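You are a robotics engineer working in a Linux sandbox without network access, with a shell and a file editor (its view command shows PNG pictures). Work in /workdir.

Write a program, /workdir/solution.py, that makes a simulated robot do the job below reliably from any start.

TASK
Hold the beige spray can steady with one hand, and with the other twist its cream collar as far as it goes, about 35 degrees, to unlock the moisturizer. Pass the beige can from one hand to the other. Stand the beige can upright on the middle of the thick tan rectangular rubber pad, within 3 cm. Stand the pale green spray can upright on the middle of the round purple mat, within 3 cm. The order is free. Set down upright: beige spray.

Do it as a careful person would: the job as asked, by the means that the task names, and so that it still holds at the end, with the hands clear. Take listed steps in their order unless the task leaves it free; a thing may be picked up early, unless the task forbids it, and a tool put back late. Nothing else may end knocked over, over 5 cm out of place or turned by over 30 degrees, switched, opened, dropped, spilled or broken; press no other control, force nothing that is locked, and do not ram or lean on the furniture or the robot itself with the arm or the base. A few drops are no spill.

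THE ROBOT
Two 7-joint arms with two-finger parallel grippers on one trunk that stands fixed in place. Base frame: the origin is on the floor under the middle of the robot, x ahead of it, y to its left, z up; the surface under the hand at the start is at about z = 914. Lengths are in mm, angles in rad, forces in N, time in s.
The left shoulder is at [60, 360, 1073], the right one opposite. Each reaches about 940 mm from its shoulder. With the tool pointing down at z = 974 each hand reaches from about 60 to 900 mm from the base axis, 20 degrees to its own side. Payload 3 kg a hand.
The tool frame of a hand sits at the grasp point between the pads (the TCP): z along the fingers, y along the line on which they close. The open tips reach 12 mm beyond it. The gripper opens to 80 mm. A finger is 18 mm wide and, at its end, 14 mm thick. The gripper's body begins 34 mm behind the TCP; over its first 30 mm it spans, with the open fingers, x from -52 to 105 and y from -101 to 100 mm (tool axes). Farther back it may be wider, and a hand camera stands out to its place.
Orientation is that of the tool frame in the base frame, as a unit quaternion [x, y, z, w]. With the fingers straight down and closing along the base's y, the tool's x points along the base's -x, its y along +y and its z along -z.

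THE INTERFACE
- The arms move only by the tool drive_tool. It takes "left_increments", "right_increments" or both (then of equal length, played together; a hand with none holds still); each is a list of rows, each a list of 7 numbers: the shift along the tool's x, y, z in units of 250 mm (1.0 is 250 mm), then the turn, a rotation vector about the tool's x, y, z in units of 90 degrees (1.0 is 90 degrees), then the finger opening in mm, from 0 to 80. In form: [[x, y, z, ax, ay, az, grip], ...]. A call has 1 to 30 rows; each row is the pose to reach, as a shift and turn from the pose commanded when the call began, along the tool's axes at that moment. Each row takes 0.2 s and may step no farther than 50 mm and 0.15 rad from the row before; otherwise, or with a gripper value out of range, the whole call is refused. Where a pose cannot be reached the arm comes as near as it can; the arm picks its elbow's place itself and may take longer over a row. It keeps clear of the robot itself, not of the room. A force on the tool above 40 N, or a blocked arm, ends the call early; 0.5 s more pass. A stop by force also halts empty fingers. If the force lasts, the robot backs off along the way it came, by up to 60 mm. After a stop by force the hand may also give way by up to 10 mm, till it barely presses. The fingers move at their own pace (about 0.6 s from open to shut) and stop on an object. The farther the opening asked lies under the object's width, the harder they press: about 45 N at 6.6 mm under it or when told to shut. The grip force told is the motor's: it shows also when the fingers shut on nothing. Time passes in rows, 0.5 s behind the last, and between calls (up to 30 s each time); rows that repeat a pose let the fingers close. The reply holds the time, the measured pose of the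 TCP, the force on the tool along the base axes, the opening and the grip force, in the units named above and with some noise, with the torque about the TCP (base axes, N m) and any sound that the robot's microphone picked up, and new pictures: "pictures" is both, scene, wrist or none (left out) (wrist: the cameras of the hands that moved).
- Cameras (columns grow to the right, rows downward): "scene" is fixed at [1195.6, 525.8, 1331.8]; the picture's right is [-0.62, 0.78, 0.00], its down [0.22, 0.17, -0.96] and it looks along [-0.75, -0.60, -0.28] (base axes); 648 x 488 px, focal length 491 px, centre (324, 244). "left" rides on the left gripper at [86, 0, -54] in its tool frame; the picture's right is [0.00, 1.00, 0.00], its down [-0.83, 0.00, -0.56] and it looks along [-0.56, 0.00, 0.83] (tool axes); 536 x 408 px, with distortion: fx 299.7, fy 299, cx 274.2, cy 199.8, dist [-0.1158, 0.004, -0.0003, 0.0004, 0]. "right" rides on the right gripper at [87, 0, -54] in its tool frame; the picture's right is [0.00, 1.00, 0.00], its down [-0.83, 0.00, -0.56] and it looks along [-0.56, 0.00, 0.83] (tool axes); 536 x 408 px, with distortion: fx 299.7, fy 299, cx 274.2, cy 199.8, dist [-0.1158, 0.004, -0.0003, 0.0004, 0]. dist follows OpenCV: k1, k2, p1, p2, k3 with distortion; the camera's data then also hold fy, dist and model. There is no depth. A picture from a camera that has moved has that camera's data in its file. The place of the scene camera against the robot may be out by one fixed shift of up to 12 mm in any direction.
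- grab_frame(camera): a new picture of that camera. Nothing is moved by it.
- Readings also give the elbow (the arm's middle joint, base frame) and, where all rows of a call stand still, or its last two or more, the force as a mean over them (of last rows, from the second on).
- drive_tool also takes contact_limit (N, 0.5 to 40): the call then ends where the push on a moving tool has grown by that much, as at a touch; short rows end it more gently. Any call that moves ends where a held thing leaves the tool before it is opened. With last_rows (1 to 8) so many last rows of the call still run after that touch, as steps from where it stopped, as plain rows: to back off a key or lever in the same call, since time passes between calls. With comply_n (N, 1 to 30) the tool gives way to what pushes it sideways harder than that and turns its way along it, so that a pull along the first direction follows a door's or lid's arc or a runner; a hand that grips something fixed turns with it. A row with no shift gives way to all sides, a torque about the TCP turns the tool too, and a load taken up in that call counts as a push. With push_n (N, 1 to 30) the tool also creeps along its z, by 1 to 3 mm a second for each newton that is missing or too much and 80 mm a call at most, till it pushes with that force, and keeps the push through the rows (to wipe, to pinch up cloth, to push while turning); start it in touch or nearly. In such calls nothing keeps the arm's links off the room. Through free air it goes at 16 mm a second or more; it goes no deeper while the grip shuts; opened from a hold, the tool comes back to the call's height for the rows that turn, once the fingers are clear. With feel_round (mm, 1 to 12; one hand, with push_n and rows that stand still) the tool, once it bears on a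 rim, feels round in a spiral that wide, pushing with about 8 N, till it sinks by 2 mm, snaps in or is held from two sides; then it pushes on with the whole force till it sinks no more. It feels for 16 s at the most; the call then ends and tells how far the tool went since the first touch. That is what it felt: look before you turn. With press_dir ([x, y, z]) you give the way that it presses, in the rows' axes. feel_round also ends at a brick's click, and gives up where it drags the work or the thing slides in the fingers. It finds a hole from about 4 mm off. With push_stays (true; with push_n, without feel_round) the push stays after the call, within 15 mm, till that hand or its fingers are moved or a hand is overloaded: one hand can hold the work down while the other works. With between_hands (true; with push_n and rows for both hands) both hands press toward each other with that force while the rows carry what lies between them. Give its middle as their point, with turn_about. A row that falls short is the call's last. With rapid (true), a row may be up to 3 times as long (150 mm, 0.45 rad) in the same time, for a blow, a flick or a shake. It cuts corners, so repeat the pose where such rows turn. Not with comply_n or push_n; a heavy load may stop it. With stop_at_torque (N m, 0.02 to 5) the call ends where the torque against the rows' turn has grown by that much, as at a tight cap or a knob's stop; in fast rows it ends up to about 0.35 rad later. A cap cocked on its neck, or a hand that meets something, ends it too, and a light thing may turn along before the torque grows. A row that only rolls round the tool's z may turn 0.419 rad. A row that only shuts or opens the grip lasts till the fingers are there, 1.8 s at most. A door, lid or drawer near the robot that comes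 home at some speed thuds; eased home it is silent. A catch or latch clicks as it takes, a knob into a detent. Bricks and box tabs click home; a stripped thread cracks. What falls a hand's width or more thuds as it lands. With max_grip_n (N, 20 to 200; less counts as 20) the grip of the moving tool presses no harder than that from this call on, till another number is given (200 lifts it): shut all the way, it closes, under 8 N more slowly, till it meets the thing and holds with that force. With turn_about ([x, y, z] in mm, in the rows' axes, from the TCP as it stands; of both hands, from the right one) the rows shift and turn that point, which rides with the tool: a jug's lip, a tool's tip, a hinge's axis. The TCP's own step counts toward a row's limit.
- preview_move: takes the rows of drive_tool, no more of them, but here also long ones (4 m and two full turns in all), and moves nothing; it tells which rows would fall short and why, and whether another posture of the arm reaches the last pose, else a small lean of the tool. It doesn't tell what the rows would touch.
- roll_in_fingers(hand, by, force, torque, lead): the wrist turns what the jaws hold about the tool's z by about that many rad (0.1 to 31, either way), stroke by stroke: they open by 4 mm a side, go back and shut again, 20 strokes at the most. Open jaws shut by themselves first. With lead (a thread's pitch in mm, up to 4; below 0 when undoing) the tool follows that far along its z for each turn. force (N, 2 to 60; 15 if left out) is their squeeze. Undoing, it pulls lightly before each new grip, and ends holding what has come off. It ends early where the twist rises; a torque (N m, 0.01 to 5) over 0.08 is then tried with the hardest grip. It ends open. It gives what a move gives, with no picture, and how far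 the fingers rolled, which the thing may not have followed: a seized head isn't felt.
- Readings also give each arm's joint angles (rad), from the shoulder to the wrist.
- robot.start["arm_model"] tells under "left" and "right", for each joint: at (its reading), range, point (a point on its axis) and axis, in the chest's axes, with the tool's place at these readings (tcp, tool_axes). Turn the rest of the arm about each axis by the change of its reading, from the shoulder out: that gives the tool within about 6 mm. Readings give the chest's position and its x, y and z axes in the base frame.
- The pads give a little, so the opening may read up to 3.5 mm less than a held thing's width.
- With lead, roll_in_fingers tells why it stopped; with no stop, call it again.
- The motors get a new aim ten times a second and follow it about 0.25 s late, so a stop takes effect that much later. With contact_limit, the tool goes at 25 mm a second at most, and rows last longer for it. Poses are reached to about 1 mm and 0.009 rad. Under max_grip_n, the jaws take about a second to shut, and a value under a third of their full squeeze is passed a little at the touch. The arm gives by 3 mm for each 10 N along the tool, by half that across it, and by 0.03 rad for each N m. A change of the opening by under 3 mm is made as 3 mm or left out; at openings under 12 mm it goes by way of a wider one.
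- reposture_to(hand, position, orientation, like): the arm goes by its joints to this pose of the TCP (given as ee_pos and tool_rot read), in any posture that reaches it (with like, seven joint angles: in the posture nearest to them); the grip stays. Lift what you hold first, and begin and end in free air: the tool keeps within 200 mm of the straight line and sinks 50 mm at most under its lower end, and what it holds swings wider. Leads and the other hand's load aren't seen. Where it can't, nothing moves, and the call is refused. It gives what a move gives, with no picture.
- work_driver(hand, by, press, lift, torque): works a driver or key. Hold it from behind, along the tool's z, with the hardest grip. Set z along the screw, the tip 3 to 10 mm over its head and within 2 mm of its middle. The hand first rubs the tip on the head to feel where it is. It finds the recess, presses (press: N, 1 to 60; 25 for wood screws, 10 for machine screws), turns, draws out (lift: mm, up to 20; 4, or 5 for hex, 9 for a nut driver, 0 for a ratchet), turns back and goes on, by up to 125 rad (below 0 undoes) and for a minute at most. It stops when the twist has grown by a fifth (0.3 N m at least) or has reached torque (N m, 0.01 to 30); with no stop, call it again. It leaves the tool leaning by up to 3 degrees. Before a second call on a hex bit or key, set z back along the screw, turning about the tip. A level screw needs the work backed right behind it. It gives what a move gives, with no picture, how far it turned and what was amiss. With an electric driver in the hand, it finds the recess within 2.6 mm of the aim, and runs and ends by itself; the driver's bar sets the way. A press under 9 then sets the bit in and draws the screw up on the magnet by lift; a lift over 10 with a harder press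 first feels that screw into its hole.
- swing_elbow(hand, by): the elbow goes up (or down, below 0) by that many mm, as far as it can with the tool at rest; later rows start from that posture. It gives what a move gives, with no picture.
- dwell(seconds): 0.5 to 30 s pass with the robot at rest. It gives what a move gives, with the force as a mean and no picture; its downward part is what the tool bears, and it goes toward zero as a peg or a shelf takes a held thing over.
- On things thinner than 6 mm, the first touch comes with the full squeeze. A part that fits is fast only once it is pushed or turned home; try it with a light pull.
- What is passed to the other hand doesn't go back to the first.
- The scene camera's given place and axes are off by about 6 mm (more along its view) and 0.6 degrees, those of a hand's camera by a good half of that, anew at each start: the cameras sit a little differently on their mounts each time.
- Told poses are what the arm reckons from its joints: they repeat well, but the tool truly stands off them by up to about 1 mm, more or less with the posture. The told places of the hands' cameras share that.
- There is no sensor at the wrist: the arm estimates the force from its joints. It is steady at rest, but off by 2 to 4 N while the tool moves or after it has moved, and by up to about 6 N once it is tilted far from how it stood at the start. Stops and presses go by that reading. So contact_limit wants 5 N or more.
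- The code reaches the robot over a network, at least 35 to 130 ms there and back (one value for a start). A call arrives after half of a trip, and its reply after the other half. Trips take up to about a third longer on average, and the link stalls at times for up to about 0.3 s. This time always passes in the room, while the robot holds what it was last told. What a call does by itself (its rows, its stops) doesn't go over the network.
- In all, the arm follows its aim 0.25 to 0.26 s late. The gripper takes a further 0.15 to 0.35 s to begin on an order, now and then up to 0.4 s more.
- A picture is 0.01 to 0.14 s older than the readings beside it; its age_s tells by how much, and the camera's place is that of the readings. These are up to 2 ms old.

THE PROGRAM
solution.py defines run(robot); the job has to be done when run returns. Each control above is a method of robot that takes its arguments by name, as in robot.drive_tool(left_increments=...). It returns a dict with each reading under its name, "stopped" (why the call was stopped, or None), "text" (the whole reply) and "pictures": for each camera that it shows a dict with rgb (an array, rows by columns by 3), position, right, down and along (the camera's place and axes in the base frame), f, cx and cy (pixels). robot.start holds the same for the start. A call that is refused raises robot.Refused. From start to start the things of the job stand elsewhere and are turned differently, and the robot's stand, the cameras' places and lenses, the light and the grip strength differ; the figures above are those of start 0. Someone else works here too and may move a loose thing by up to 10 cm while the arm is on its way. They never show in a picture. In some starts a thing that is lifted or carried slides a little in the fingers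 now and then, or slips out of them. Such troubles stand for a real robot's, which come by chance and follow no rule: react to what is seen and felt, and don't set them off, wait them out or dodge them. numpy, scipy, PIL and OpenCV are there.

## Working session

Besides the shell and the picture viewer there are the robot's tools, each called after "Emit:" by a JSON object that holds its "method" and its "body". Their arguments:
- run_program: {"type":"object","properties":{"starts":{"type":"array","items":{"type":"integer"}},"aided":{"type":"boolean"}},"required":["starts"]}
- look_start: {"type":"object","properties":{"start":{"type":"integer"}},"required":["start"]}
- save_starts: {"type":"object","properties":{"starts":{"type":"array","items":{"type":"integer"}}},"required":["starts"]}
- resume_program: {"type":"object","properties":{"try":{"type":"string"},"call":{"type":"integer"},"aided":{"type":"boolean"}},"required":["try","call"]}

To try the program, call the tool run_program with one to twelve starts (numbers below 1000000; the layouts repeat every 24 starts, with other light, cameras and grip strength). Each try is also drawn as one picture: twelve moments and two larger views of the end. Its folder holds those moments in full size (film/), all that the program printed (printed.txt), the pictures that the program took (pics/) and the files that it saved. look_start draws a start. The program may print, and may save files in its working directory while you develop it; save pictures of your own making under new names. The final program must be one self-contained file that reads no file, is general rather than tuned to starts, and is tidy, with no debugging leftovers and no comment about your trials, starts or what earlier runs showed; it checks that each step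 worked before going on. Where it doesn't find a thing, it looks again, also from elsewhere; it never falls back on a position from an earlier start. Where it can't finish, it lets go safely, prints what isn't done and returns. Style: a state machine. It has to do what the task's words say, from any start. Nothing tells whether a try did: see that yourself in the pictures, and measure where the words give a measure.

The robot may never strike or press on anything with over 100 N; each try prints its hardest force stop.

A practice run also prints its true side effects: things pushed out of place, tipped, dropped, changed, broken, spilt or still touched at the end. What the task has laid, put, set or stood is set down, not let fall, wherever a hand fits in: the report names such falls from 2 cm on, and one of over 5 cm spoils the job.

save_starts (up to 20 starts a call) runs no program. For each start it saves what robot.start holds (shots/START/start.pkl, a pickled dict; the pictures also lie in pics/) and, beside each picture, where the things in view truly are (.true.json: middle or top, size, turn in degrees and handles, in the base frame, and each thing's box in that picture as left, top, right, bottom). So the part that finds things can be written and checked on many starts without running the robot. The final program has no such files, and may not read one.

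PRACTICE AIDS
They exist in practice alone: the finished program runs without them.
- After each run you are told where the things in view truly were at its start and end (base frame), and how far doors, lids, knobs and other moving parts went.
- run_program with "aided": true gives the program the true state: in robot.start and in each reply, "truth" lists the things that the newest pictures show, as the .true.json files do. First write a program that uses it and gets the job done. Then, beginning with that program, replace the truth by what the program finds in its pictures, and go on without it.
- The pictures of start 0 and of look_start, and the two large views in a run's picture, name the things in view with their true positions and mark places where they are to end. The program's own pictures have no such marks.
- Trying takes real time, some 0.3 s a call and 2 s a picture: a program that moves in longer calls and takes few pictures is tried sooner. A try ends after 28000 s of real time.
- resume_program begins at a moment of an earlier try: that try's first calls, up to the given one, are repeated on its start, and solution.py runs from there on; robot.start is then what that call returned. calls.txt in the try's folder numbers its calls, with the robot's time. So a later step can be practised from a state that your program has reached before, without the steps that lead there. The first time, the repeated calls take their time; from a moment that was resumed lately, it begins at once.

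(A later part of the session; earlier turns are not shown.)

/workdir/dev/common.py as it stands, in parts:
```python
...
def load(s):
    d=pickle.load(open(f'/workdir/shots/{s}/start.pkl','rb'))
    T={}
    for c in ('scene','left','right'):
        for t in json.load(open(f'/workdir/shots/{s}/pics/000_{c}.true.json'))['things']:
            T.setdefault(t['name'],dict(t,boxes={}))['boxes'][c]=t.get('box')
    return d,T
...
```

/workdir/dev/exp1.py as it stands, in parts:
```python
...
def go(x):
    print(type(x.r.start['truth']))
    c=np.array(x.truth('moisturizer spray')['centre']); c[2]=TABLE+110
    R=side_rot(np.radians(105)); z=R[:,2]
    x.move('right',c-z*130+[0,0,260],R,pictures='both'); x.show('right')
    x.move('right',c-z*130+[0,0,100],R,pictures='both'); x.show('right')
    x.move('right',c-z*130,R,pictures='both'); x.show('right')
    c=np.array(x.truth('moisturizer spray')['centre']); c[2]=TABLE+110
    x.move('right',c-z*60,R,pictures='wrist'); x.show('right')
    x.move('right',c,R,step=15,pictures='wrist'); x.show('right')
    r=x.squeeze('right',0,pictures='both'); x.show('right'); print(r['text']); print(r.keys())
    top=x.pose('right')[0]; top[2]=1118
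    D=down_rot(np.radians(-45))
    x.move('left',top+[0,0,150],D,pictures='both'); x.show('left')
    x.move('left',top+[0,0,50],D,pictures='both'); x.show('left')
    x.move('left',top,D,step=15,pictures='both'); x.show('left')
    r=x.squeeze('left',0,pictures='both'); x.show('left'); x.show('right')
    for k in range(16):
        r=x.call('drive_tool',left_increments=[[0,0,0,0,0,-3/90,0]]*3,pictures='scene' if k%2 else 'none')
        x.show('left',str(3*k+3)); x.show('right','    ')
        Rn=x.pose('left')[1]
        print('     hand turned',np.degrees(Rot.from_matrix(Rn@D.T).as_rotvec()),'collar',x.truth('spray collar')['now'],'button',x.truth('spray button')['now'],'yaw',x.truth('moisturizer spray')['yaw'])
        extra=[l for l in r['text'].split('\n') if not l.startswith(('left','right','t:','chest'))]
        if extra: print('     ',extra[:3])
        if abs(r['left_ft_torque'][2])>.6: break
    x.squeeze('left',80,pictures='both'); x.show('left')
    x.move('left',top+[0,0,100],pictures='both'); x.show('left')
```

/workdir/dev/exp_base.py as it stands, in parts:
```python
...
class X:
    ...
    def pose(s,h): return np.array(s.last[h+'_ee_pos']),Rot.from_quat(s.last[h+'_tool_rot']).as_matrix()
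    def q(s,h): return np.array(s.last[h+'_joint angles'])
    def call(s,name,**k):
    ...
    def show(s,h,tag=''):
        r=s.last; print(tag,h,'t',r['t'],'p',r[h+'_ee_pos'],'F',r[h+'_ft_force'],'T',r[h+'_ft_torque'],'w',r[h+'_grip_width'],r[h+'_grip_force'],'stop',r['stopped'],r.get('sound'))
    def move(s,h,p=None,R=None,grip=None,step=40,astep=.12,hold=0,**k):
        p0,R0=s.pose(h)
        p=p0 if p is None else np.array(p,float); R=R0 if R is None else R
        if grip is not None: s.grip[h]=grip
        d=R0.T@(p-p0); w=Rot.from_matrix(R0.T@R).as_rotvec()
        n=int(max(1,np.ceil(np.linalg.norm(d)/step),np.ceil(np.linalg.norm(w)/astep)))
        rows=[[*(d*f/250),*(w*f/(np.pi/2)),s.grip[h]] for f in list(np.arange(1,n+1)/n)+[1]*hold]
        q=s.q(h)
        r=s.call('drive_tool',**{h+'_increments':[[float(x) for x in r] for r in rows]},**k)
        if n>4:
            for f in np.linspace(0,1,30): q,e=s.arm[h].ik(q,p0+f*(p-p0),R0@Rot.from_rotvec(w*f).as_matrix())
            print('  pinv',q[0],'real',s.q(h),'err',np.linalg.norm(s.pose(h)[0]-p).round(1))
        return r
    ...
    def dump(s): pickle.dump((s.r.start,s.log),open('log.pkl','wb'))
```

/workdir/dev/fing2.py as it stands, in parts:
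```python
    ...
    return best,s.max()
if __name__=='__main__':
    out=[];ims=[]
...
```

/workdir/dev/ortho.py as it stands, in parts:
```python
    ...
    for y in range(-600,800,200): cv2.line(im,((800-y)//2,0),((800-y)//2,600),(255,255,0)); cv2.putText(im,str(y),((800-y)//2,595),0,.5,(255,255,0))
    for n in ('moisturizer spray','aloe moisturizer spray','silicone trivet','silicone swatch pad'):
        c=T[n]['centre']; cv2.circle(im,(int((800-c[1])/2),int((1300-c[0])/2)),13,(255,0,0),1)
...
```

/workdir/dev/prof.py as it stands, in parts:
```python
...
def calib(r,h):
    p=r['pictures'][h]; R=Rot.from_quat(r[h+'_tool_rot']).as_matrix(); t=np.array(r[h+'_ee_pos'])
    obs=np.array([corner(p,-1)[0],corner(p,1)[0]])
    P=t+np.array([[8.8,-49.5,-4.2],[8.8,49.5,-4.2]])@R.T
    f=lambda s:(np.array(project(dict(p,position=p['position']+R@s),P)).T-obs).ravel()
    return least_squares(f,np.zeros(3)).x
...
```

View /workdir/view/sheet.png

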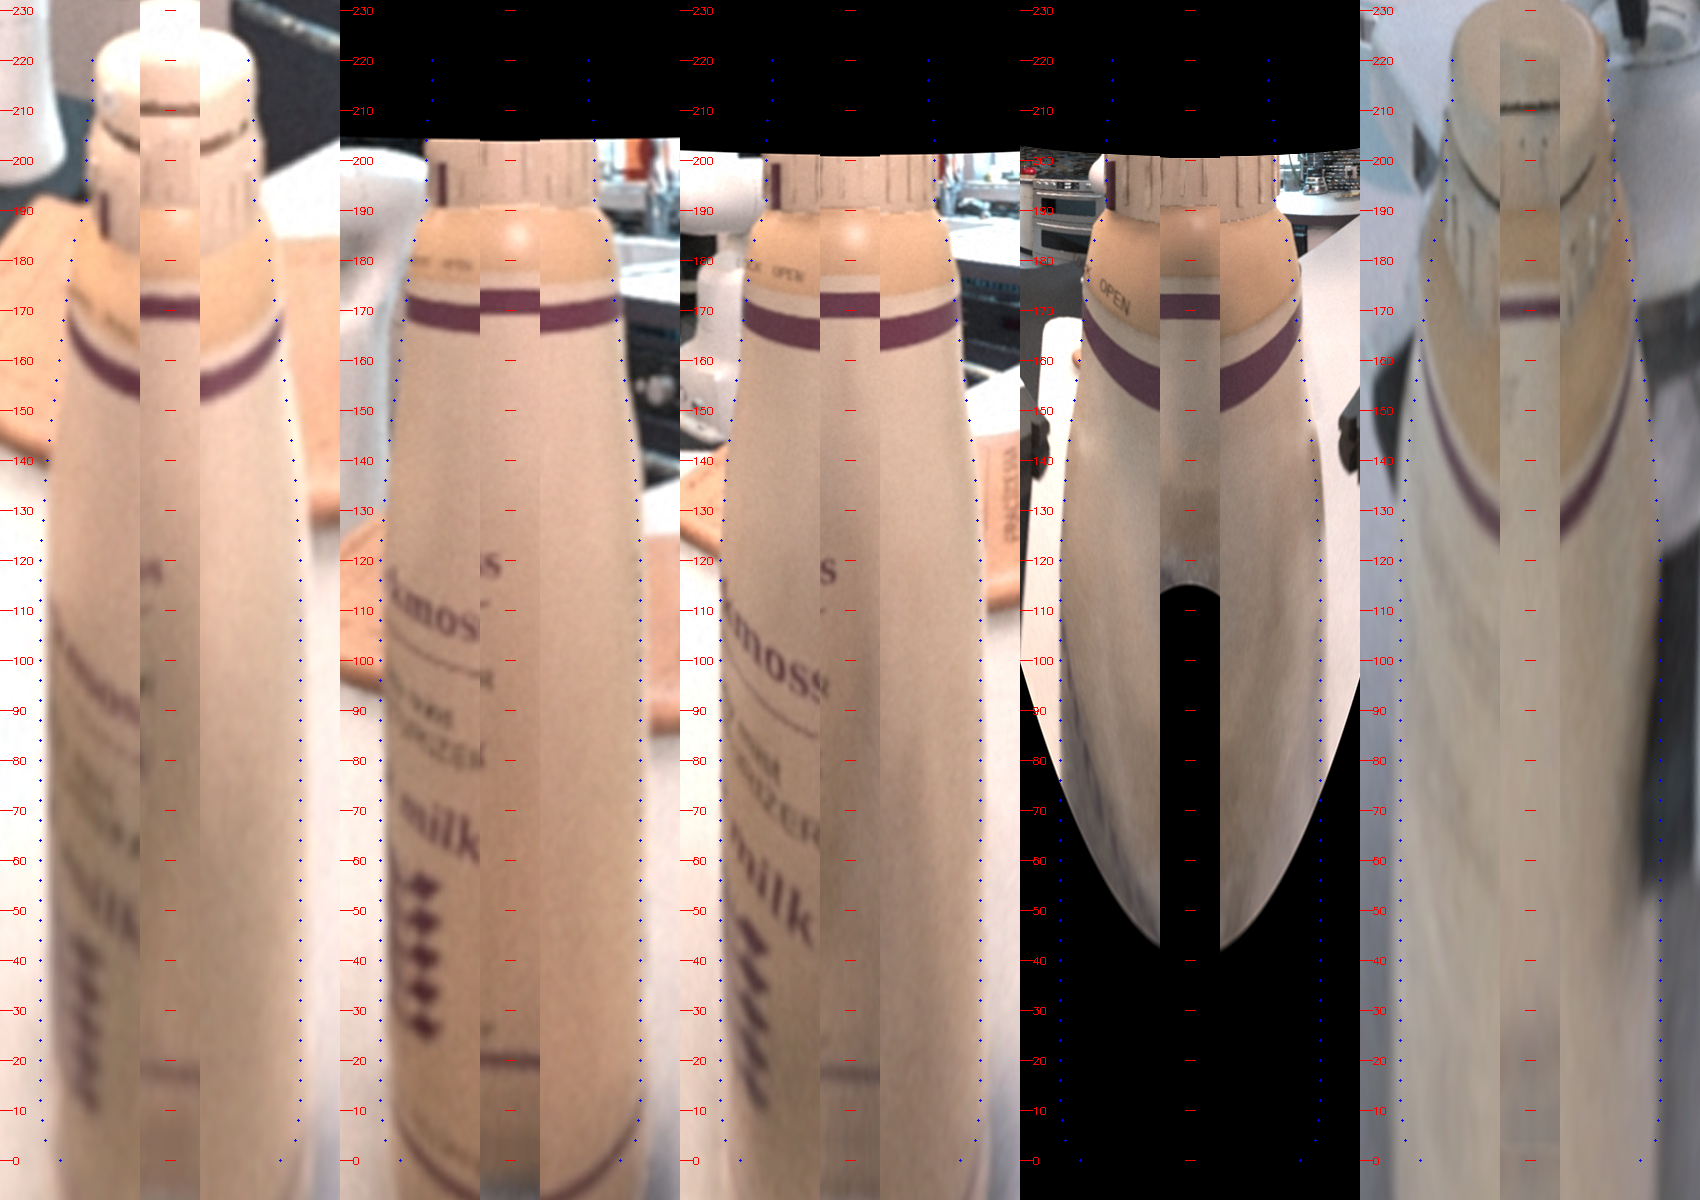

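```bash
mkdir -p /workdir/dev/src; cd /workdir/dev/src
cat > 00_head.py <<'E'
"""Unlock the beige spray can, pass it between the hands, and stand both cans on their mats.

Lengths are in mm, angles in rad, and places in the base frame unless a name says otherwise.
"""
import itertools
from collections import namedtuple

import cv2
import numpy as np
from scipy.spatial.transform import Rotation

UP = np.array([0.0, 0.0, 1.0])
HANDS = ("left", "right")
OTHER = {"left": "right", "right": "left"}
COUNTER = 914.0

CAN_RADIUS = 26.0
CAN_HEIGHT = 223.0
COLLAR_WIDTH = 33.0
COLLAR_TRAVEL = np.radians(35.0)
GOAL = {"beige": "pad", "green": "mat"}
THICKNESS = {"pad": 12.0, "mat": 9.0}

Pose = namedtuple("Pose", "pos rot")
Can = namedtuple("Can", "foot axis")


def unit(v):
    return v / np.maximum(np.linalg.norm(v, axis=-1, keepdims=True), 1e-9)


def level(heading):
    """The horizontal unit vector with this heading."""
    return np.array([np.cos(heading), np.sin(heading), 0.0])


def heading_of(v):
    return np.arctan2(v[1], v[0])


def turn(rotvec):
    return Rotation.from_rotvec(rotvec).as_matrix()


def tilt_of(can):
    return np.arccos(np.clip(can.axis[2], -1.0, 1.0))


def gap(a, b):
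    """The distance between two points as seen from above."""
    return np.hypot(a[0] - b[0], a[1] - b[1])


E
cat > 20_kin.py <<'E'
# ---------------------------------------------------------------- arm model

def side_grip(heading, pitch=0.0):
    """Tool orientation with level jaws and the camera on top, pitched down by `pitch`."""
    z = level(heading) * np.cos(pitch) - UP * np.sin(pitch)
    y = level(heading - np.pi / 2)
    return np.column_stack([np.cross(y, z), y, z])


def top_grip(heading, lean=0.0):
    """Tool orientation with the fingers down and the camera looking along `heading`."""
    return side_grip(heading + np.pi, np.pi / 2 - lean)


def shifted(pose, ahead=0.0, up=0.0):
    """The pose moved along the fingers and upward."""
    return Pose(pose.pos + pose.rot[:, 2] * ahead + UP * up, pose.rot)


class Arm:
    """Kinematics of one arm, for whole batches of postures, with balls for its body."""

    def __init__(self, start, hand):
        model = start["arm_model"][hand]
        axes, chest = np.array(start["chest axes"]).T, np.array(start["chest position"])
        self.home = np.array(model["at"])
        self.low, self.high = np.array(model["range"]).T
        self.points = np.array(model["point"]) @ axes.T + chest
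        self.axes = unit(np.array(model["axis"]) @ axes.T)
        self.tool = Pose(axes @ model["tcp"] + chest,
                         Rotation.from_matrix(axes @ np.array(model["tool_axes"]).T).as_matrix())
        self.skew = np.array([np.cross(np.eye(3), axis) for axis in self.axes])
        self.shoulder = self.points[0]
        self.links, self.centres, self.radii = map(np.array, zip(*self._body()))
        self.is_finger = self.radii < 20

    def _body(self):
        """Rows of (joint that carries it, centre, radius)."""
        shoulder, _, upper, elbow, wrist, _, flange = self.points
        elbow_axis, wrist_axis, along = self.axes[3], self.axes[5], self.tool.rot[:, 2]
        fore = self.axes[4] * np.sign(self.axes[4] @ (wrist - elbow))
        knuckle = flange - along * (along @ (flange - wrist))
        body = [(1, 0.55 * shoulder + 0.45 * upper, 66), (2, 0.3 * shoulder + 0.7 * upper, 62),
                (2, elbow + 50 * elbow_axis, 62), (3, elbow - 50 * elbow_axis, 62),
                (3, wrist - 290 * fore, 62), (4, wrist - 220 * fore, 58),
                (4, wrist - 150 * fore + 65 * wrist_axis, 45), (4, wrist - 75 * fore + 85 * wrist_axis, 42),
                (4, wrist + 75 * wrist_axis, 56), (5, wrist, 56),
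                (5, knuckle - 30 * along, 52), (5, knuckle + 15 * along, 48)]
        hand = [((0, 0, -135), 50), ((0, 50, -125), 36), ((0, -50, -125), 36),
                ((80, 0, -60), 28), ((50, 0, -90), 30)]
        hand += [((0, y, z), 33) for y in (-75, -38, 0, 38, 75) for z in (-64, -95)]
        hand += [((0, y, z), 13) for y in (-50, 50) for z in (-20, 0)]
        return body + [(6, self.tool.pos + self.tool.rot @ at, radius) for at, radius in hand]

    def _frames(self, q):
        angle = (q - self.home)[..., None, None]
        joint = np.eye(3) + np.sin(angle) * self.skew + (1 - np.cos(angle)) * (self.skew @ self.skew)
        rots, shifts = np.empty((len(q), 7, 3, 3)), np.empty((len(q), 7, 3))
        rot, shift = np.eye(3), np.zeros(3)
        for i in range(7):
            turned = rot @ joint[:, i]
            rot, shift = turned, shift + (rot - turned) @ self.points[i]
            rots[:, i], shifts[:, i] = rot, shift
        return rots, shifts

    def balls(self, q):
        rots, shifts = self._frames(q)
        return np.einsum("nijk,ik->nij", rots[:, self.links], self.centres) + shifts[:, self.links]

    def solve(self, q, pos, rot, rounds):
        """Least-motion steps toward tool poses; gives the postures and how far they miss, in mm."""
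        lever = 300.0
        for step in range(rounds + 1):
            rots, shifts = self._frames(q)
            tcp = rots[:, 6] @ self.tool.pos + shifts[:, 6]
            twist = Rotation.from_matrix(rot @ (rots[:, 6] @ self.tool.rot).transpose(0, 2, 1)).as_rotvec()
            error = np.concatenate([(pos - tcp) / lever, twist], axis=1)
            if step == rounds:
                return q, np.linalg.norm(error, axis=1) * lever
            axes = np.einsum("nijk,ik->nij", rots, self.axes)
            points = np.einsum("nijk,ik->nij", rots, self.points) + shifts
            jac = np.concatenate([np.cross(axes, tcp[:, None] - points) / lever, axes], axis=2)
            normal = jac.transpose(0, 2, 1) @ jac + 5e-4 * np.eye(6)
            change = (jac @ np.linalg.solve(normal, error[..., None]))[..., 0]
            change *= np.minimum(1.0, 0.35 / (np.abs(change).max(axis=1, keepdims=True) + 1e-9))
            q = np.clip(q + change, self.low, self.high)

    def margin(self, q):
        return np.minimum(q - self.low, self.high - q).min(axis=-1)


E
cat > 30_motion.py <<'E'
# ---------------------------------------------------------------- moving

OPEN, SHUT = 80.0, 0.0
FREE_STEP, CARRY_STEP, FINE_STEP = 40.0, 16.0, 8.0
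MAST = Can(np.array([0.0, 0.0, 700.0]), UP)


class Trouble(Exception):
    """A step did not work out; the job looks again and goes on from what it sees."""


class Slipped(Trouble):
    """The can has left the fingers."""


def distance_to_rod(points, rod, length):
    along = np.clip((points - rod.foot) @ rod.axis, 0.0, length)
    return np.linalg.norm(points - rod.foot - along[..., None] * rod.axis, axis=-1)


class Body:
    """The two arms: readings, straight tool moves, and a rating of moves before they are made."""

    def __init__(self, robot):
        self.robot = robot
        self.reading = robot.start
        self.arms = {hand: Arm(robot.start, hand) for hand in HANDS}
        self.opening = {hand: OPEN for hand in HANDS}

    def pose(self, hand):
        return Pose(np.array(self.reading[hand + "_ee_pos"]),
                    Rotation.from_quat(self.reading[hand + "_tool_rot"]).as_matrix())

    def joints(self, hand):
        return np.array([self.reading[hand + "_joint angles"]])

    def width(self, hand):
        return self.reading[hand + "_grip_width"]

    def force(self, hand):
        return np.array(self.reading.get(hand + "_mean force", self.reading[hand + "_ft_force"]))

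    def torque(self, hand):
        return np.array(self.reading[hand + "_ft_torque"])

    def rest(self, seconds=0.5):
        self.reading = self.robot.dwell(seconds=seconds)

    def play(self, hand, poses, **options):
        """Drives through these poses, one a row; gives the reason if the call was stopped."""
        for first in range(0, len(poses), 30):
            now = self.pose(hand)
            rows = [[*(now.rot.T @ (pose.pos - now.pos) / 250.0).tolist(),
                     *(Rotation.from_matrix(now.rot.T @ pose.rot).as_rotvec() / (np.pi / 2)).tolist(),
                     self.opening[hand]] for pose in poses[first:first + 30]]
            self.reading = self.robot.drive_tool(**{hand + "_increments": rows}, **options)
            if self.reading["stopped"]:
                return self.reading["stopped"]
        return None

    def rows(self, hand, route, step, turn_step=0.11):
        """Cuts straight legs through the route's poses into rows."""
        rows, here = [], self.pose(hand)
        for goal in route:
            shift = goal.pos - here.pos
            twist = Rotation.from_matrix(goal.rot @ here.rot.T).as_rotvec()
            count = int(np.ceil(max(np.linalg.norm(shift) / step, np.linalg.norm(twist) / turn_step, 0.1)))
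            rows += [Pose(here.pos + shift * k / count, turn(twist * k / count) @ here.rot)
                     for k in range(1, count + 1)]
            here = goal
        return rows

    def move(self, hand, route, step=FREE_STEP):
        rows = self.rows(hand, route, step)
        stopped = self.play(hand, rows + rows[-1:])
        if stopped:
            raise Trouble(f"the {hand} arm was stopped: {stopped}")
        if np.linalg.norm(self.pose(hand).pos - route[-1].pos) > 8.0:
            raise Trouble(f"the {hand} arm fell short")

    def set_jaws(self, hand, opening, **options):
        self.opening[hand] = opening
        self.reading = self.robot.drive_tool(**{hand + "_increments": [[0.0] * 6 + [opening]]}, **options)

    def ease(self, hand, q, cans):
        """How much room postures leave: 1 is ample, 0 is none."""
        arm, other = self.arms[hand], self.arms[OTHER[hand]]
        balls = arm.balls(q)
        ease = np.minimum(arm.margin(q) / 0.45, ((balls[..., 2] - arm.radii).min(axis=1) - COUNTER) / 55.0)
        for can in cans:
            room = distance_to_rod(balls, can, CAN_HEIGHT - 15.0) - CAN_RADIUS - arm.radii
            ease = np.minimum(ease, room.min(axis=1) / 50.0)
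        ease = np.minimum(ease, (distance_to_rod(balls, MAST, 900.0) - 45.0 - arm.radii).min(axis=1) / 50.0)
        own = distance_to_rod(balls[:, 8:], Can(arm.shoulder - 330.0 * UP, UP), 330.0) - 110.0 - arm.radii[8:]
        ease = np.minimum(ease, own.min(axis=1) / 50.0)
        theirs = other.balls(self.joints(OTHER[hand]))[0]
        square = (balls ** 2).sum(-1)[..., None] + (theirs ** 2).sum(-1) - 2 * balls @ theirs.T
        room = np.sqrt(np.maximum(square, 0.0)) - arm.radii[:, None] - other.radii
        room += 25.0 * (arm.is_finger[:, None] | other.is_finger)
        return np.minimum(np.minimum(ease, room.min(axis=(1, 2)) / 35.0), 1.0)

    def rate(self, hand, routes, cans):
        """Follows routes of equal length in the model; `cans` lists the obstacles of each leg.

        Gives the least ease along each route and its joint travel.
        """
        arm, count = self.arms[hand], len(routes)
        q = np.repeat(self.joints(hand), count, axis=0)
        ease, travel = np.ones(count), np.zeros(count)
        here = self.pose(hand)
        for leg, obstacles in enumerate(cans):
            goal = Pose(*map(np.array, zip(*(route[leg] for route in routes))))
            shift = goal.pos - here.pos
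            twist = Rotation.from_matrix(goal.rot @ np.swapaxes(here.rot, -1, -2)).as_rotvec()
            steps = int(max(np.linalg.norm(shift, axis=1).max() / 30, np.linalg.norm(twist, axis=1).max() / 0.1)) + 1
            for k in range(1, steps + 1):
                after, miss = arm.solve(q, here.pos + shift * k / steps, turn(twist * k / steps) @ here.rot, 2)
                stride = np.abs(after - q).max(axis=1)
                travel += np.linalg.norm(after - q, axis=1)
                q = after
                now = np.minimum.reduce([self.ease(hand, q, obstacles), 1.1 - miss / 3.0, 1.8 - stride / 0.3])
                ease = np.minimum(ease, now if leg or k == steps else np.where(now > 0, now + 1.0 / k, now))
            here = goal
        return ease, travel

    def choose(self, hand, routes, cans, costs=0.0):
        """The index of the best of these routes."""
        ease, travel = self.rate(hand, routes, cans)
        best = int(np.argmax(np.where(ease > 0.05, ease - 0.03 * travel - costs, -np.inf)))
        if ease[best] <= 0.05:
            raise Trouble(f"the {hand} arm has no clear way")
        self.last_ease = ease[best]
        return best

    def ways_to(self, hand, goal):
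        """Routes of three legs to a pose: straight there, or up, across and down."""
        here = self.pose(hand)
        middle = Rotation.from_matrix(goal.rot @ here.rot.T).as_rotvec() / 2
        halfway = Pose((here.pos + goal.pos) / 2, turn(middle) @ here.rot)
        ways = [[here, halfway, goal]]
        for height in (COUNTER + 320.0, COUNTER + 420.0):
            ways.append([shifted(here, up=max(0.0, height - here.pos[2])),
                         shifted(goal, up=max(0.0, height - goal.pos[2])), goal])
        return ways


E
cat > 40_job.py <<'E'
# ---------------------------------------------------------------- the job

PITCH = np.radians(4.0)
GRIP_HEIGHT = {"beige": 112.0, "green": 100.0}
STAND_OFF = 130.0
CARRY_HEIGHT = 42.0
COLLAR_GRIP_HEIGHT = 205.5
PASS_SPACING = 40.0
OVERVIEW = {"left": Pose(np.array([380.0, 200.0, 1400.0]), top_grip(0.0, np.radians(15))),
            "right": Pose(np.array([380.0, -250.0, 1400.0]), top_grip(0.0, np.radians(15)))}


def in_tool(pose, can):
    return Can(pose.rot.T @ (can.foot - pose.pos), pose.rot.T @ can.axis)


def in_base(pose, can):
    return Can(pose.pos + pose.rot @ can.foot, pose.rot @ can.axis)


def holding(grip, foot, heading):
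    """The tool pose that puts a can, held as `grip`, upright with its foot there."""
    rot = side_grip(heading, np.arctan2(-grip.axis[2], grip.axis[0]))
    return Pose(foot - rot @ grip.foot, rot)


def side_grasp(height):
    """A can, in the tool frame, as it lies when gripped at this height."""
    axis = np.array([np.cos(PITCH), 0.0, -np.sin(PITCH)])
    return Can(np.array([0.0, 0.0, 2.5]) - axis * height, axis)


class Job:
    def __init__(self, robot):
        self.robot = robot
        self.body = Body(robot)
        self.eyes = Eyes(robot, self.body)
        self.cans, self.goals = {}, {}
        self.name = self.hand = self.grip = None
        self.unlocked = self.passed = False

    def others(self):
        return [can for name, can in self.cans.items() if name != self.name]

    def headings(self, hand, place):
        radial = heading_of(place - self.body.arms[hand].shoulder)
        return radial + np.radians(np.arange(-105, 106, 15))

    def go(self, hand, goals, cans, then=None, step=FREE_STEP):
        """Takes the best way to one of the goals; `then` adds legs that have to be possible afterwards."""
        routes = [way + later for goal, later in goals for way in self.body.ways_to(hand, goal)]
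        legs = [cans] * 3 + [then] * (len(routes[0]) - 3)
        route = routes[self.body.choose(hand, routes, legs)]
        print("go", hand, route[2].pos.round(), "heading", np.degrees(heading_of(route[2].rot[:, 1])).round() + 90, "ease", round(self.body.last_ease, 2))
        self.body.move(hand, route[:3], step)

    def survey(self):
        for name in GOAL:
            self.cans[name] = self.eyes.true_can(name)
            self.goals[name] = self.eyes.true_goal(GOAL[name])
        return self.choose

    def placed(self, name):
        return gap(self.cans[name].foot, self.goals[name]) < 18 and tilt_of(self.cans[name]) < 0.1

    def choose(self):
        if not self.placed("green"):
            self.name, self.hand = "green", "left"
        elif not (self.placed("beige") and self.passed):
            self.name, self.hand = "beige", "left" if self.passed else "right"
        else:
            return None
        if tilt_of(self.cans[self.name]) > 0.3:
            print("lying", self.cans[self.name])
            return None
        return self.approach

    def approach(self):
        hand, can, goal = self.hand, self.cans[self.name], self.goals[self.name]
        self.grip = side_grasp(GRIP_HEIGHT[self.name])
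        ends = self.headings(hand, goal)[::2] if hand == "left" else np.radians([120.0])
        options = []
        for start, end in itertools.product(self.headings(hand, can.foot), ends):
            if abs(end - start) < 1.7:
                grasp, over = holding(self.grip, can.foot, start), holding(self.grip, goal + 30 * UP, end)
                options.append((shifted(grasp, -STAND_OFF), [grasp, shifted(grasp, up=CARRY_HEIGHT), over]))
        self.go(hand, options, list(self.cans.values()), self.others())
        return self.close_in

    def close_in(self):
        hand, body = self.hand, self.body
        for back in (60.0, 0.0):
            self.eyes.look(hand)
            can = self.eyes.true_can(self.name)
            moved = gap(can.foot, self.cans[self.name].foot)
            self.cans[self.name] = can
            if moved > 15:
                print("MOVED", self.name, moved, "before", back)
                body.move(hand, [shifted(body.pose(hand), -(70.0 if back == 0 else 20))])
                return self.approach
            grasp = holding(self.grip, can.foot, heading_of(body.pose(hand).rot[:, 2]))
            body.move(hand, [shifted(grasp, -back)], CARRY_STEP)
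        return self.grasp

    def grasp(self):
        self.eyes.look(self.hand)
        self.body.set_jaws(self.hand, SHUT)
        self.feel()
        return self.carry

    def feel(self):
        width = self.body.width(self.hand)
        self.eyes.look(self.hand)
        can = self.eyes.true_can(self.name)
        self.grip = in_tool(self.body.pose(self.hand), can)
        print("  t", self.body.reading["t"], "held", width, self.grip.foot.round(1), self.grip.axis.round(2), "F", self.body.force(self.hand))
        if not 44 < width < 56:
            raise Slipped("the can is not in the hand")
        self.cans[self.name] = can

    def carry(self):
        hand, body = self.hand, self.body
        here = body.pose(hand)
        foot = self.goals[self.name].copy()
        foot[2] = COUNTER + CARRY_HEIGHT
        lifted = shifted(here, up=foot[2] - self.cans[self.name].foot[2])
        if hand == "right":
            routes = [[lifted, holding(self.grip, foot, end)] for end in np.radians([120.0])]
        else:
            routes = [[lifted, holding(self.grip, foot, end), shifted(holding(self.grip, foot, end), -100.0, -30.0)]
                      for end in self.headings(hand, foot)]
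        route = routes[body.choose(hand, routes, [self.others()] * len(routes[0]))]
        print("carry ease", round(body.last_ease, 2))
        body.move(hand, route[:1], FINE_STEP)
        self.feel()
        body.move(hand, route[1:2], CARRY_STEP)
        self.feel()
        if hand == "right":
            return self.hand_over if self.unlocked else self.twist
        return self.set_down

    def twist(self):
        body, hand = self.body, OTHER[self.hand]
        facing = heading_of(body.pose(self.hand).rot[:, 2]) + np.pi

        def over_collar(heading, up):
            can = self.cans["beige"]
            return Pose(can.foot + can.axis * (COLLAR_GRIP_HEIGHT + up), top_grip(heading))

        options = [(over_collar(start, 60.0), [over_collar(start, 0.0), over_collar(start + COLLAR_TRAVEL, 0.0)])
                   for start in facing + np.radians([-30.0, -18.0, -5.0])]
        self.go(hand, options, self.others() + [Can(self.cans["beige"].foot - 30 * UP, UP)], self.others())
        self.eyes.look(hand)
        self.feel()
        start = heading_of(-body.pose(hand).rot[:, 0])
        body.opening[hand] = 60.0
        body.move(hand, [over_collar(start, 0.0)], FINE_STEP)
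        self.eyes.look(hand)
        body.set_jaws(hand, SHUT, max_grip_n=25)
        print("collar width", body.width(hand), body.force(hand), body.torque(hand), body.torque(self.hand))
        begin = body.pose(hand)
        for angle, rate in ((10, 2.5), (20, 2.5), (30, 2.5), (45, 0.7)):
            goal = Pose(begin.pos, turn(UP * np.radians(angle)) @ begin.rot)
            stopped = body.play(hand, body.rows(hand, [goal], 5.0, np.radians(rate)), stop_at_torque=0.35)
            turned = np.degrees(Rotation.from_matrix(body.pose(hand).rot @ begin.rot.T).as_rotvec()[2])
            print("  turned", turned.round(1), stopped, body.torque(hand), body.torque(self.hand), body.force(hand), body.reading.get("heard"))
            if stopped:
                break
        self.unlocked = True
        body.set_jaws(hand, 60.0, max_grip_n=200)
        body.move(hand, [shifted(body.pose(hand), up=70.0)], CARRY_STEP)
        body.opening[hand] = OPEN
        self.feel()
        return self.hand_over

    def hand_over(self):
        body, giver, taker = self.body, self.hand, OTHER[self.hand]
        body.move(giver, [holding(self.grip, self.cans["beige"].foot, np.radians(100.0))], FINE_STEP)
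        self.feel()
        held_at = -self.grip.foot @ self.grip.axis
        grip = side_grasp(min(held_at - PASS_SPACING, 90.0))
        options = []
        for heading in np.radians([-80.0, -90.0, -100.0]):
            grasp = holding(grip, self.cans["beige"].foot, heading)
            options.append((shifted(grasp, -STAND_OFF), [grasp, shifted(grasp, up=-30.0)]))
        self.go(taker, options, list(self.cans.values()), self.others())
        heading = heading_of(body.pose(taker).rot[:, 2])
        self.eyes.look(taker)
        self.feel()
        body.move(taker, [holding(grip, self.cans["beige"].foot, heading)], CARRY_STEP)
        body.set_jaws(taker, SHUT)
        print("both hold", body.width(taker), body.force(taker), body.force(giver))
        if not 44 < body.width(taker) < 56:
            raise Trouble("the taker has no hold")
        body.set_jaws(giver, OPEN)
        self.hand, self.passed = taker, True
        body.move(giver, [shifted(body.pose(giver), -STAND_OFF)], CARRY_STEP)
        self.eyes.look(giver)
        self.feel()
        return self.set_down

    def set_down(self):
        hand, body = self.hand, self.body
        goal = self.eyes.true_goal(GOAL[self.name])
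        if gap(goal, self.goals[self.name]) > 8:
            print("MOVED goal", gap(goal, self.goals[self.name]))
            self.goals[self.name] = goal
            return self.carry
        heading = heading_of(body.pose(hand).rot[:, 2])
        body.move(hand, [holding(self.grip, goal + 6.0 * UP, heading)], FINE_STEP)
        self.feel()
        stopped = body.play(hand, body.rows(hand, [holding(self.grip, goal - 6.0 * UP, heading)], 1.0), contact_limit=6.0)
        print("touch", stopped, (in_base(body.pose(hand), self.grip).foot - goal).round(1), body.force(hand))
        body.set_jaws(hand, OPEN)
        body.move(hand, [shifted(body.pose(hand), -STAND_OFF + 20)], CARRY_STEP)
        self.eyes.look(hand)
        self.name = None
        return self.withdraw

    def withdraw(self):
        for name in GOAL:
            self.cans[name] = self.eyes.true_can(name)
        for hand in HANDS:
            if self.body.pose(hand).pos[2] < 1300:
                self.go(hand, [(OVERVIEW[hand], [])], list(self.cans.values()))
        self.eyes.look("left", "right", "scene")
        return self.survey

    def recover(self):
        self.eyes.look(self.hand, "scene")
        print("  widths", self.body.width("left"), self.body.width("right"), self.eyes.true_can(self.name))
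        self.body.rest(1.5)
        self.eyes.look(self.hand, "scene")
        print("  widths", self.body.width("left"), self.body.width("right"), self.eyes.true_can(self.name))
        for hand in HANDS:
            self.body.set_jaws(hand, OPEN, max_grip_n=200)
        for hand in HANDS:
            if self.body.pose(hand).pos[2] < 1300:
                self.body.move(hand, [shifted(self.body.pose(hand), -100.0, 10.0)], CARRY_STEP)
                self.eyes.look(hand)
        return self.withdraw

    def run(self):
        state, troubles = self.survey, 0
        while state and troubles < 3:
            print("STATE", state.__name__, self.name, self.body.reading["t"])
            try:
                state = state()
            except Trouble as trouble:
                print("TROUBLE", trouble)
                troubles += 1
                state = self.recover


def run(robot):
    Job(robot).run()
E
cat > ../aided_eyes.py <<'E'
class Eyes:
    NAMES={'beige':('moisturizer spray','spray collar'),'green':('aloe moisturizer spray','aloe spray collar'),'pad':'silicone swatch pad','mat':'silicone trivet'}
    def __init__(s,robot,body):
        s.robot=robot; s.T={}; s.take(robot.start)
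    def take(s,r):
        for t in r.get('truth') or []: s.T[t['name']]=dict(t,when=r.get('t'))
    def look(s,*cams):
        for c in cams: s.take(s.robot.grab_frame(camera=c))
    def true_can(s,name):
        b,c=(s.T.get(n) for n in s.NAMES[name])
        ax=np.array(c['axis'],float) if c and c['when']==b['when'] else UP
        if b['tilt']>3 and ax[2]>.999: ax=np.array([np.sin(np.radians(b['tilt'])),0,np.cos(np.radians(b['tilt']))])
        return Can(np.array(b['centre'])-unit(ax)*95.3,unit(ax))
    def true_goal(s,name):
        return np.array([*s.T[s.NAMES[name]]['centre'][:2],COUNTER+THICKNESS[name]])


E
cat > ../devwrap.py <<'E'


import pickle as _pickle
_run=run
class _Tap:
    def __init__(s,r): s._r=r; s._log=[]; s.start=r.start; s.Refused=r.Refused
    def __getattr__(s,n):
        f=getattr(s._r,n)
        def g(**k):
            r=f(**k); s._log.append((n,k,r))
            x=[l for l in r['text'].split('\n') if l.startswith(('heard','stopped'))]
            if x or r.get('stopped'): print('   [call %d]'%len(s._log),r.get('t'),x,r.get('stopped'))
            return r
        return g
def run(robot):
    np.set_printoptions(precision=2,suppress=True,linewidth=170)
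    t=_Tap(robot)
    try: _run(t)
    finally: _pickle.dump((robot.start,t._log),open('log.pkl','wb'))
E
cd ..; cat > mock.py <<'E'
"""kinematic stand-in for planner tests"""
from common import *
import sys,io,contextlib,time
src=''.join(open(f).read() for f in ('src/00_head.py','aided_eyes.py','src/20_kin.py','src/30_motion.py','src/40_job.py'))
exec(src)
class Mock:
    class Refused(Exception): pass
    def __init__(s,n):
        s.start,T=load(n); s.arm={h:Arm(s.start,h) for h in HANDS}
        s.q={h:np.array([s.start[h+'_joint angles']]) for h in HANDS}
        s.p={h:Pose(np.array(s.start[h+'_ee_pos']),Rotation.from_quat(s.start[h+'_tool_rot']).as_matrix()) for h in HANDS}
        s.w={h:80 for h in HANDS}; s.T=T; s.t=0
        s.can={k:Can(np.array(T[v]['centre'])-95.3*UP,UP) for k,v in (('beige','moisturizer spray'),('green','aloe moisturizer spray'))}
        s.held={}; s.start['truth']=s.reply()['truth']; s.minm=9
    def reply(s):
        r={'stopped':None,'text':'','t':round(s.t,1)}
        for h in HANDS:
            r.update({h+'_ee_pos':s.p[h].pos,h+'_tool_rot':Rotation.from_matrix(s.p[h].rot).as_quat(),h+'_joint angles':s.q[h][0],h+'_grip_width':s.w[h],h+'_ft_force':np.zeros(3),h+'_ft_torque':np.zeros(3)})
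        r['truth']=[s.T['silicone trivet'],s.T['silicone swatch pad']]
        for k,(a,b) in ((k,Eyes.NAMES[k]) for k in s.can):
            r['truth']+=[dict(name=a,centre=s.can[k].foot+95.3*s.can[k].axis,tilt=0),dict(name=b,axis=s.can[k].axis)]
        return r
    def grab_frame(s,camera): return s.reply()
    def dwell(s,seconds): return s.reply()
    def drive_tool(s,left_increments=None,right_increments=None,**k):
        h,rows=('left',left_increments) if left_increments else ('right',right_increments)
        p0=s.p[h]
        for r in rows:
            s.t+=.2
            p=Pose(p0.pos+p0.rot@np.array(r[:3])*250,p0.rot@turn(np.array(r[3:6])*np.pi/2))
            s.q[h],miss=s.arm[h].solve(s.q[h],p.pos,p.rot,4); s.minm=min(s.minm,s.arm[h].margin(s.q[h])[0])
            if miss[0]>3: print('MISS',miss)
            s.p[h]=p
            if h in s.held: s.can[s.held[h][0]]=in_base(p,s.held[h][1])
            if r[6]>0: s.held.pop(h,None); s.w[h]=r[6]
            elif h not in s.held:
                s.w[h]=0
                for n,c in s.can.items():
                    if distance_to_rod(p.pos,c,220)<10:
                        if p.pos[2]-c.foot[2]<180: s.held[h]=(n,in_tool(p,c)); s.w[h]=51
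                        else: s.w[h]=33
        return s.reply()
if __name__=='__main__':
    for n in map(int,sys.argv[1:]) if len(sys.argv)>1 else range(24):
        m=Mock(n); b=io.StringIO(); t=time.time()
        with contextlib.redirect_stdout(b): run(m)
        L=b.getvalue().split('\n')
        print(n,'%.0fs'%(time.time()-t),m.t//1,'m%.2f'%m.minm,' '.join(('h%s:'%l.split('heading ')[1].split('.')[0] if 'heading' in l else 'c:')+l.split('ease ')[1] if 'ease' in l else l for l in L if 'ease' in l or 'TROUBLE' in l or 'MISS' in l)[:230])
E
python3 mock.py
```

```text
0 1s 70.0 m0.28 h-69:1.0 c:1.0 h180:1.0 h119:1.0 c:1.0 h102:0.91 h260:0.78 h180:1.0 h180:1.0
1 1s 73.0 m0.46 h237:1.0 c:1.0 h180:1.0 h80:1.0 c:1.0 h102:0.91 h260:0.8 h180:1.0 h180:1.0
2 1s 70.0 m0.55 h243:1.0 c:1.0 h180:1.0 h152:1.0 c:1.0 h102:0.91 h260:0.8 h180:1.0 h180:1.0
3 1s 72.0 m0.69 h52:1.0 c:1.0 h180:1.0 h105:1.0 c:1.0 h102:0.91 h260:0.8 h180:1.0 h180:1.0
4 1s 69.0 m0.76 h268:1.0 c:1.0 h180:1.0 h129:1.0 c:1.0 h102:0.91 h260:0.8 h180:1.0 h180:1.0
5 1s 71.0 m0.60 h-73:1.0 c:1.0 h180:1.0 h135:1.0 c:1.0 h102:0.91 h260:0.8 h180:1.0 h180:1.0
6 1s 74.0 m0.37 h-69:1.0 c:1.0 h180:1.0 h99:1.0 c:1.0 h102:0.91 h260:0.8 h180:1.0 h180:1.0
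7 1s 75.0 m0.58 h-70:1.0 c:1.0 h180:1.0 h125:1.0 c:1.0 h102:0.91 h-80:0.57 h180:0.92 h180:1.0
8 1s 72.0 m0.64 h-72:1.0 c:1.0 h180:1.0 h141:1.0 c:1.0 h102:0.91 h260:0.8 h180:1.0 h180:1.0
9 1s 71.0 m0.43 h-82:1.0 c:1.0 h180:1.0 h118:1.0 c:1.0 h102:0.91 h-80:0.66 h180:0.91 h180:1.0
10 1s 72.0 m0.78 h-62:1.0 c:1.0 h180:1.0 h135:1.0 c:1.0 h102:0.91 h260:0.8 h180:1.0 h180:1.0
11 1s 76.0 m0.53 h8:1.0 c:1.0 h180:1.0 h101:1.0 c:1.0 h102:0.91 h-80:0.34 h180:0.6 h180:1.0
12 1s 73.0 m0.88 h-79:1.0 c:1.0 h180:1.0 h162:1.0 c:1.0 h102:0.91 h-90:0.8 h180:1.0 h180:1.0
13 1s 73.0 m0.40 h43:1.0 c:1.0 h180:1.0 h104:1.0 c:1.0 h102:0.91 h260:0.8 h180:1.0 h180:1.0
14 1s 71.0 m0.55 h251:1.0 c:1.0 h180:1.0 h128:1.0 c:1.0 h102:0.91 h260:0.8 h180:1.0 h180:1.0
15 1s 74.0 m0.34 h58:1.0 c:1.0 h180:1.0 h85:1.0 c:1.0 h102:0.91 h260:0.8 h180:1.0 h180:1.0
16 1s 74.0 m0.43 h259:1.0 c:1.0 h180:1.0 h99:1.0 c:1.0 h102:0.91 h260:0.8 h180:1.0 h180:1.0
17 1s 70.0 m0.36 h-71:1.0 c:1.0 h180:1.0 h104:1.0 c:1.0 h102:0.91 h260:0.8 h180:1.0 h180:1.0
18 1s 73.0 m0.43 h264:1.0 c:1.0 h180:1.0 h95:1.0 c:1.0 h102:0.91 h260:0.8 h180:1.0 h180:1.0
19 1s 74.0 m0.19 h253:1.0 c:1.0 h180:1.0 h105:0.94 c:0.94 h102:0.91 h260:0.69 h180:0.98 h180:1.0
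20 1s 75.0 m0.70 h56:1.0 c:1.0 h180:1.0 h115:1.0 c:1.0 h102:0.91 h260:0.8 h180:1.0 h180:1.0
21 1s 71.0 m0.70 h-59:1.0 c:1.0 h180:1.0 h118:1.0 c:1.0 h102:0.91 h260:0.8 h180:1.0 h180:1.0
22 1s 70.0 m0.90 h-69:1.0 c:1.0 h180:1.0 h149:1.0 c:1.0 h102:0.91 h260:0.8 h180:1.0 h180:1.0
23 1s 73.0 m0.24 h79:1.0 c:1.0 h180:1.0 h93:1.0 c:1.0 h102:0.91 h260:0.69 h180:0.97 h180:1.0
```

```bash
cd /workdir/dev; cat src/00_head.py aided_eyes.py src/20_kin.py src/30_motion.py src/40_job.py devwrap.py > ../solution.py
```

```text
(no output)
```

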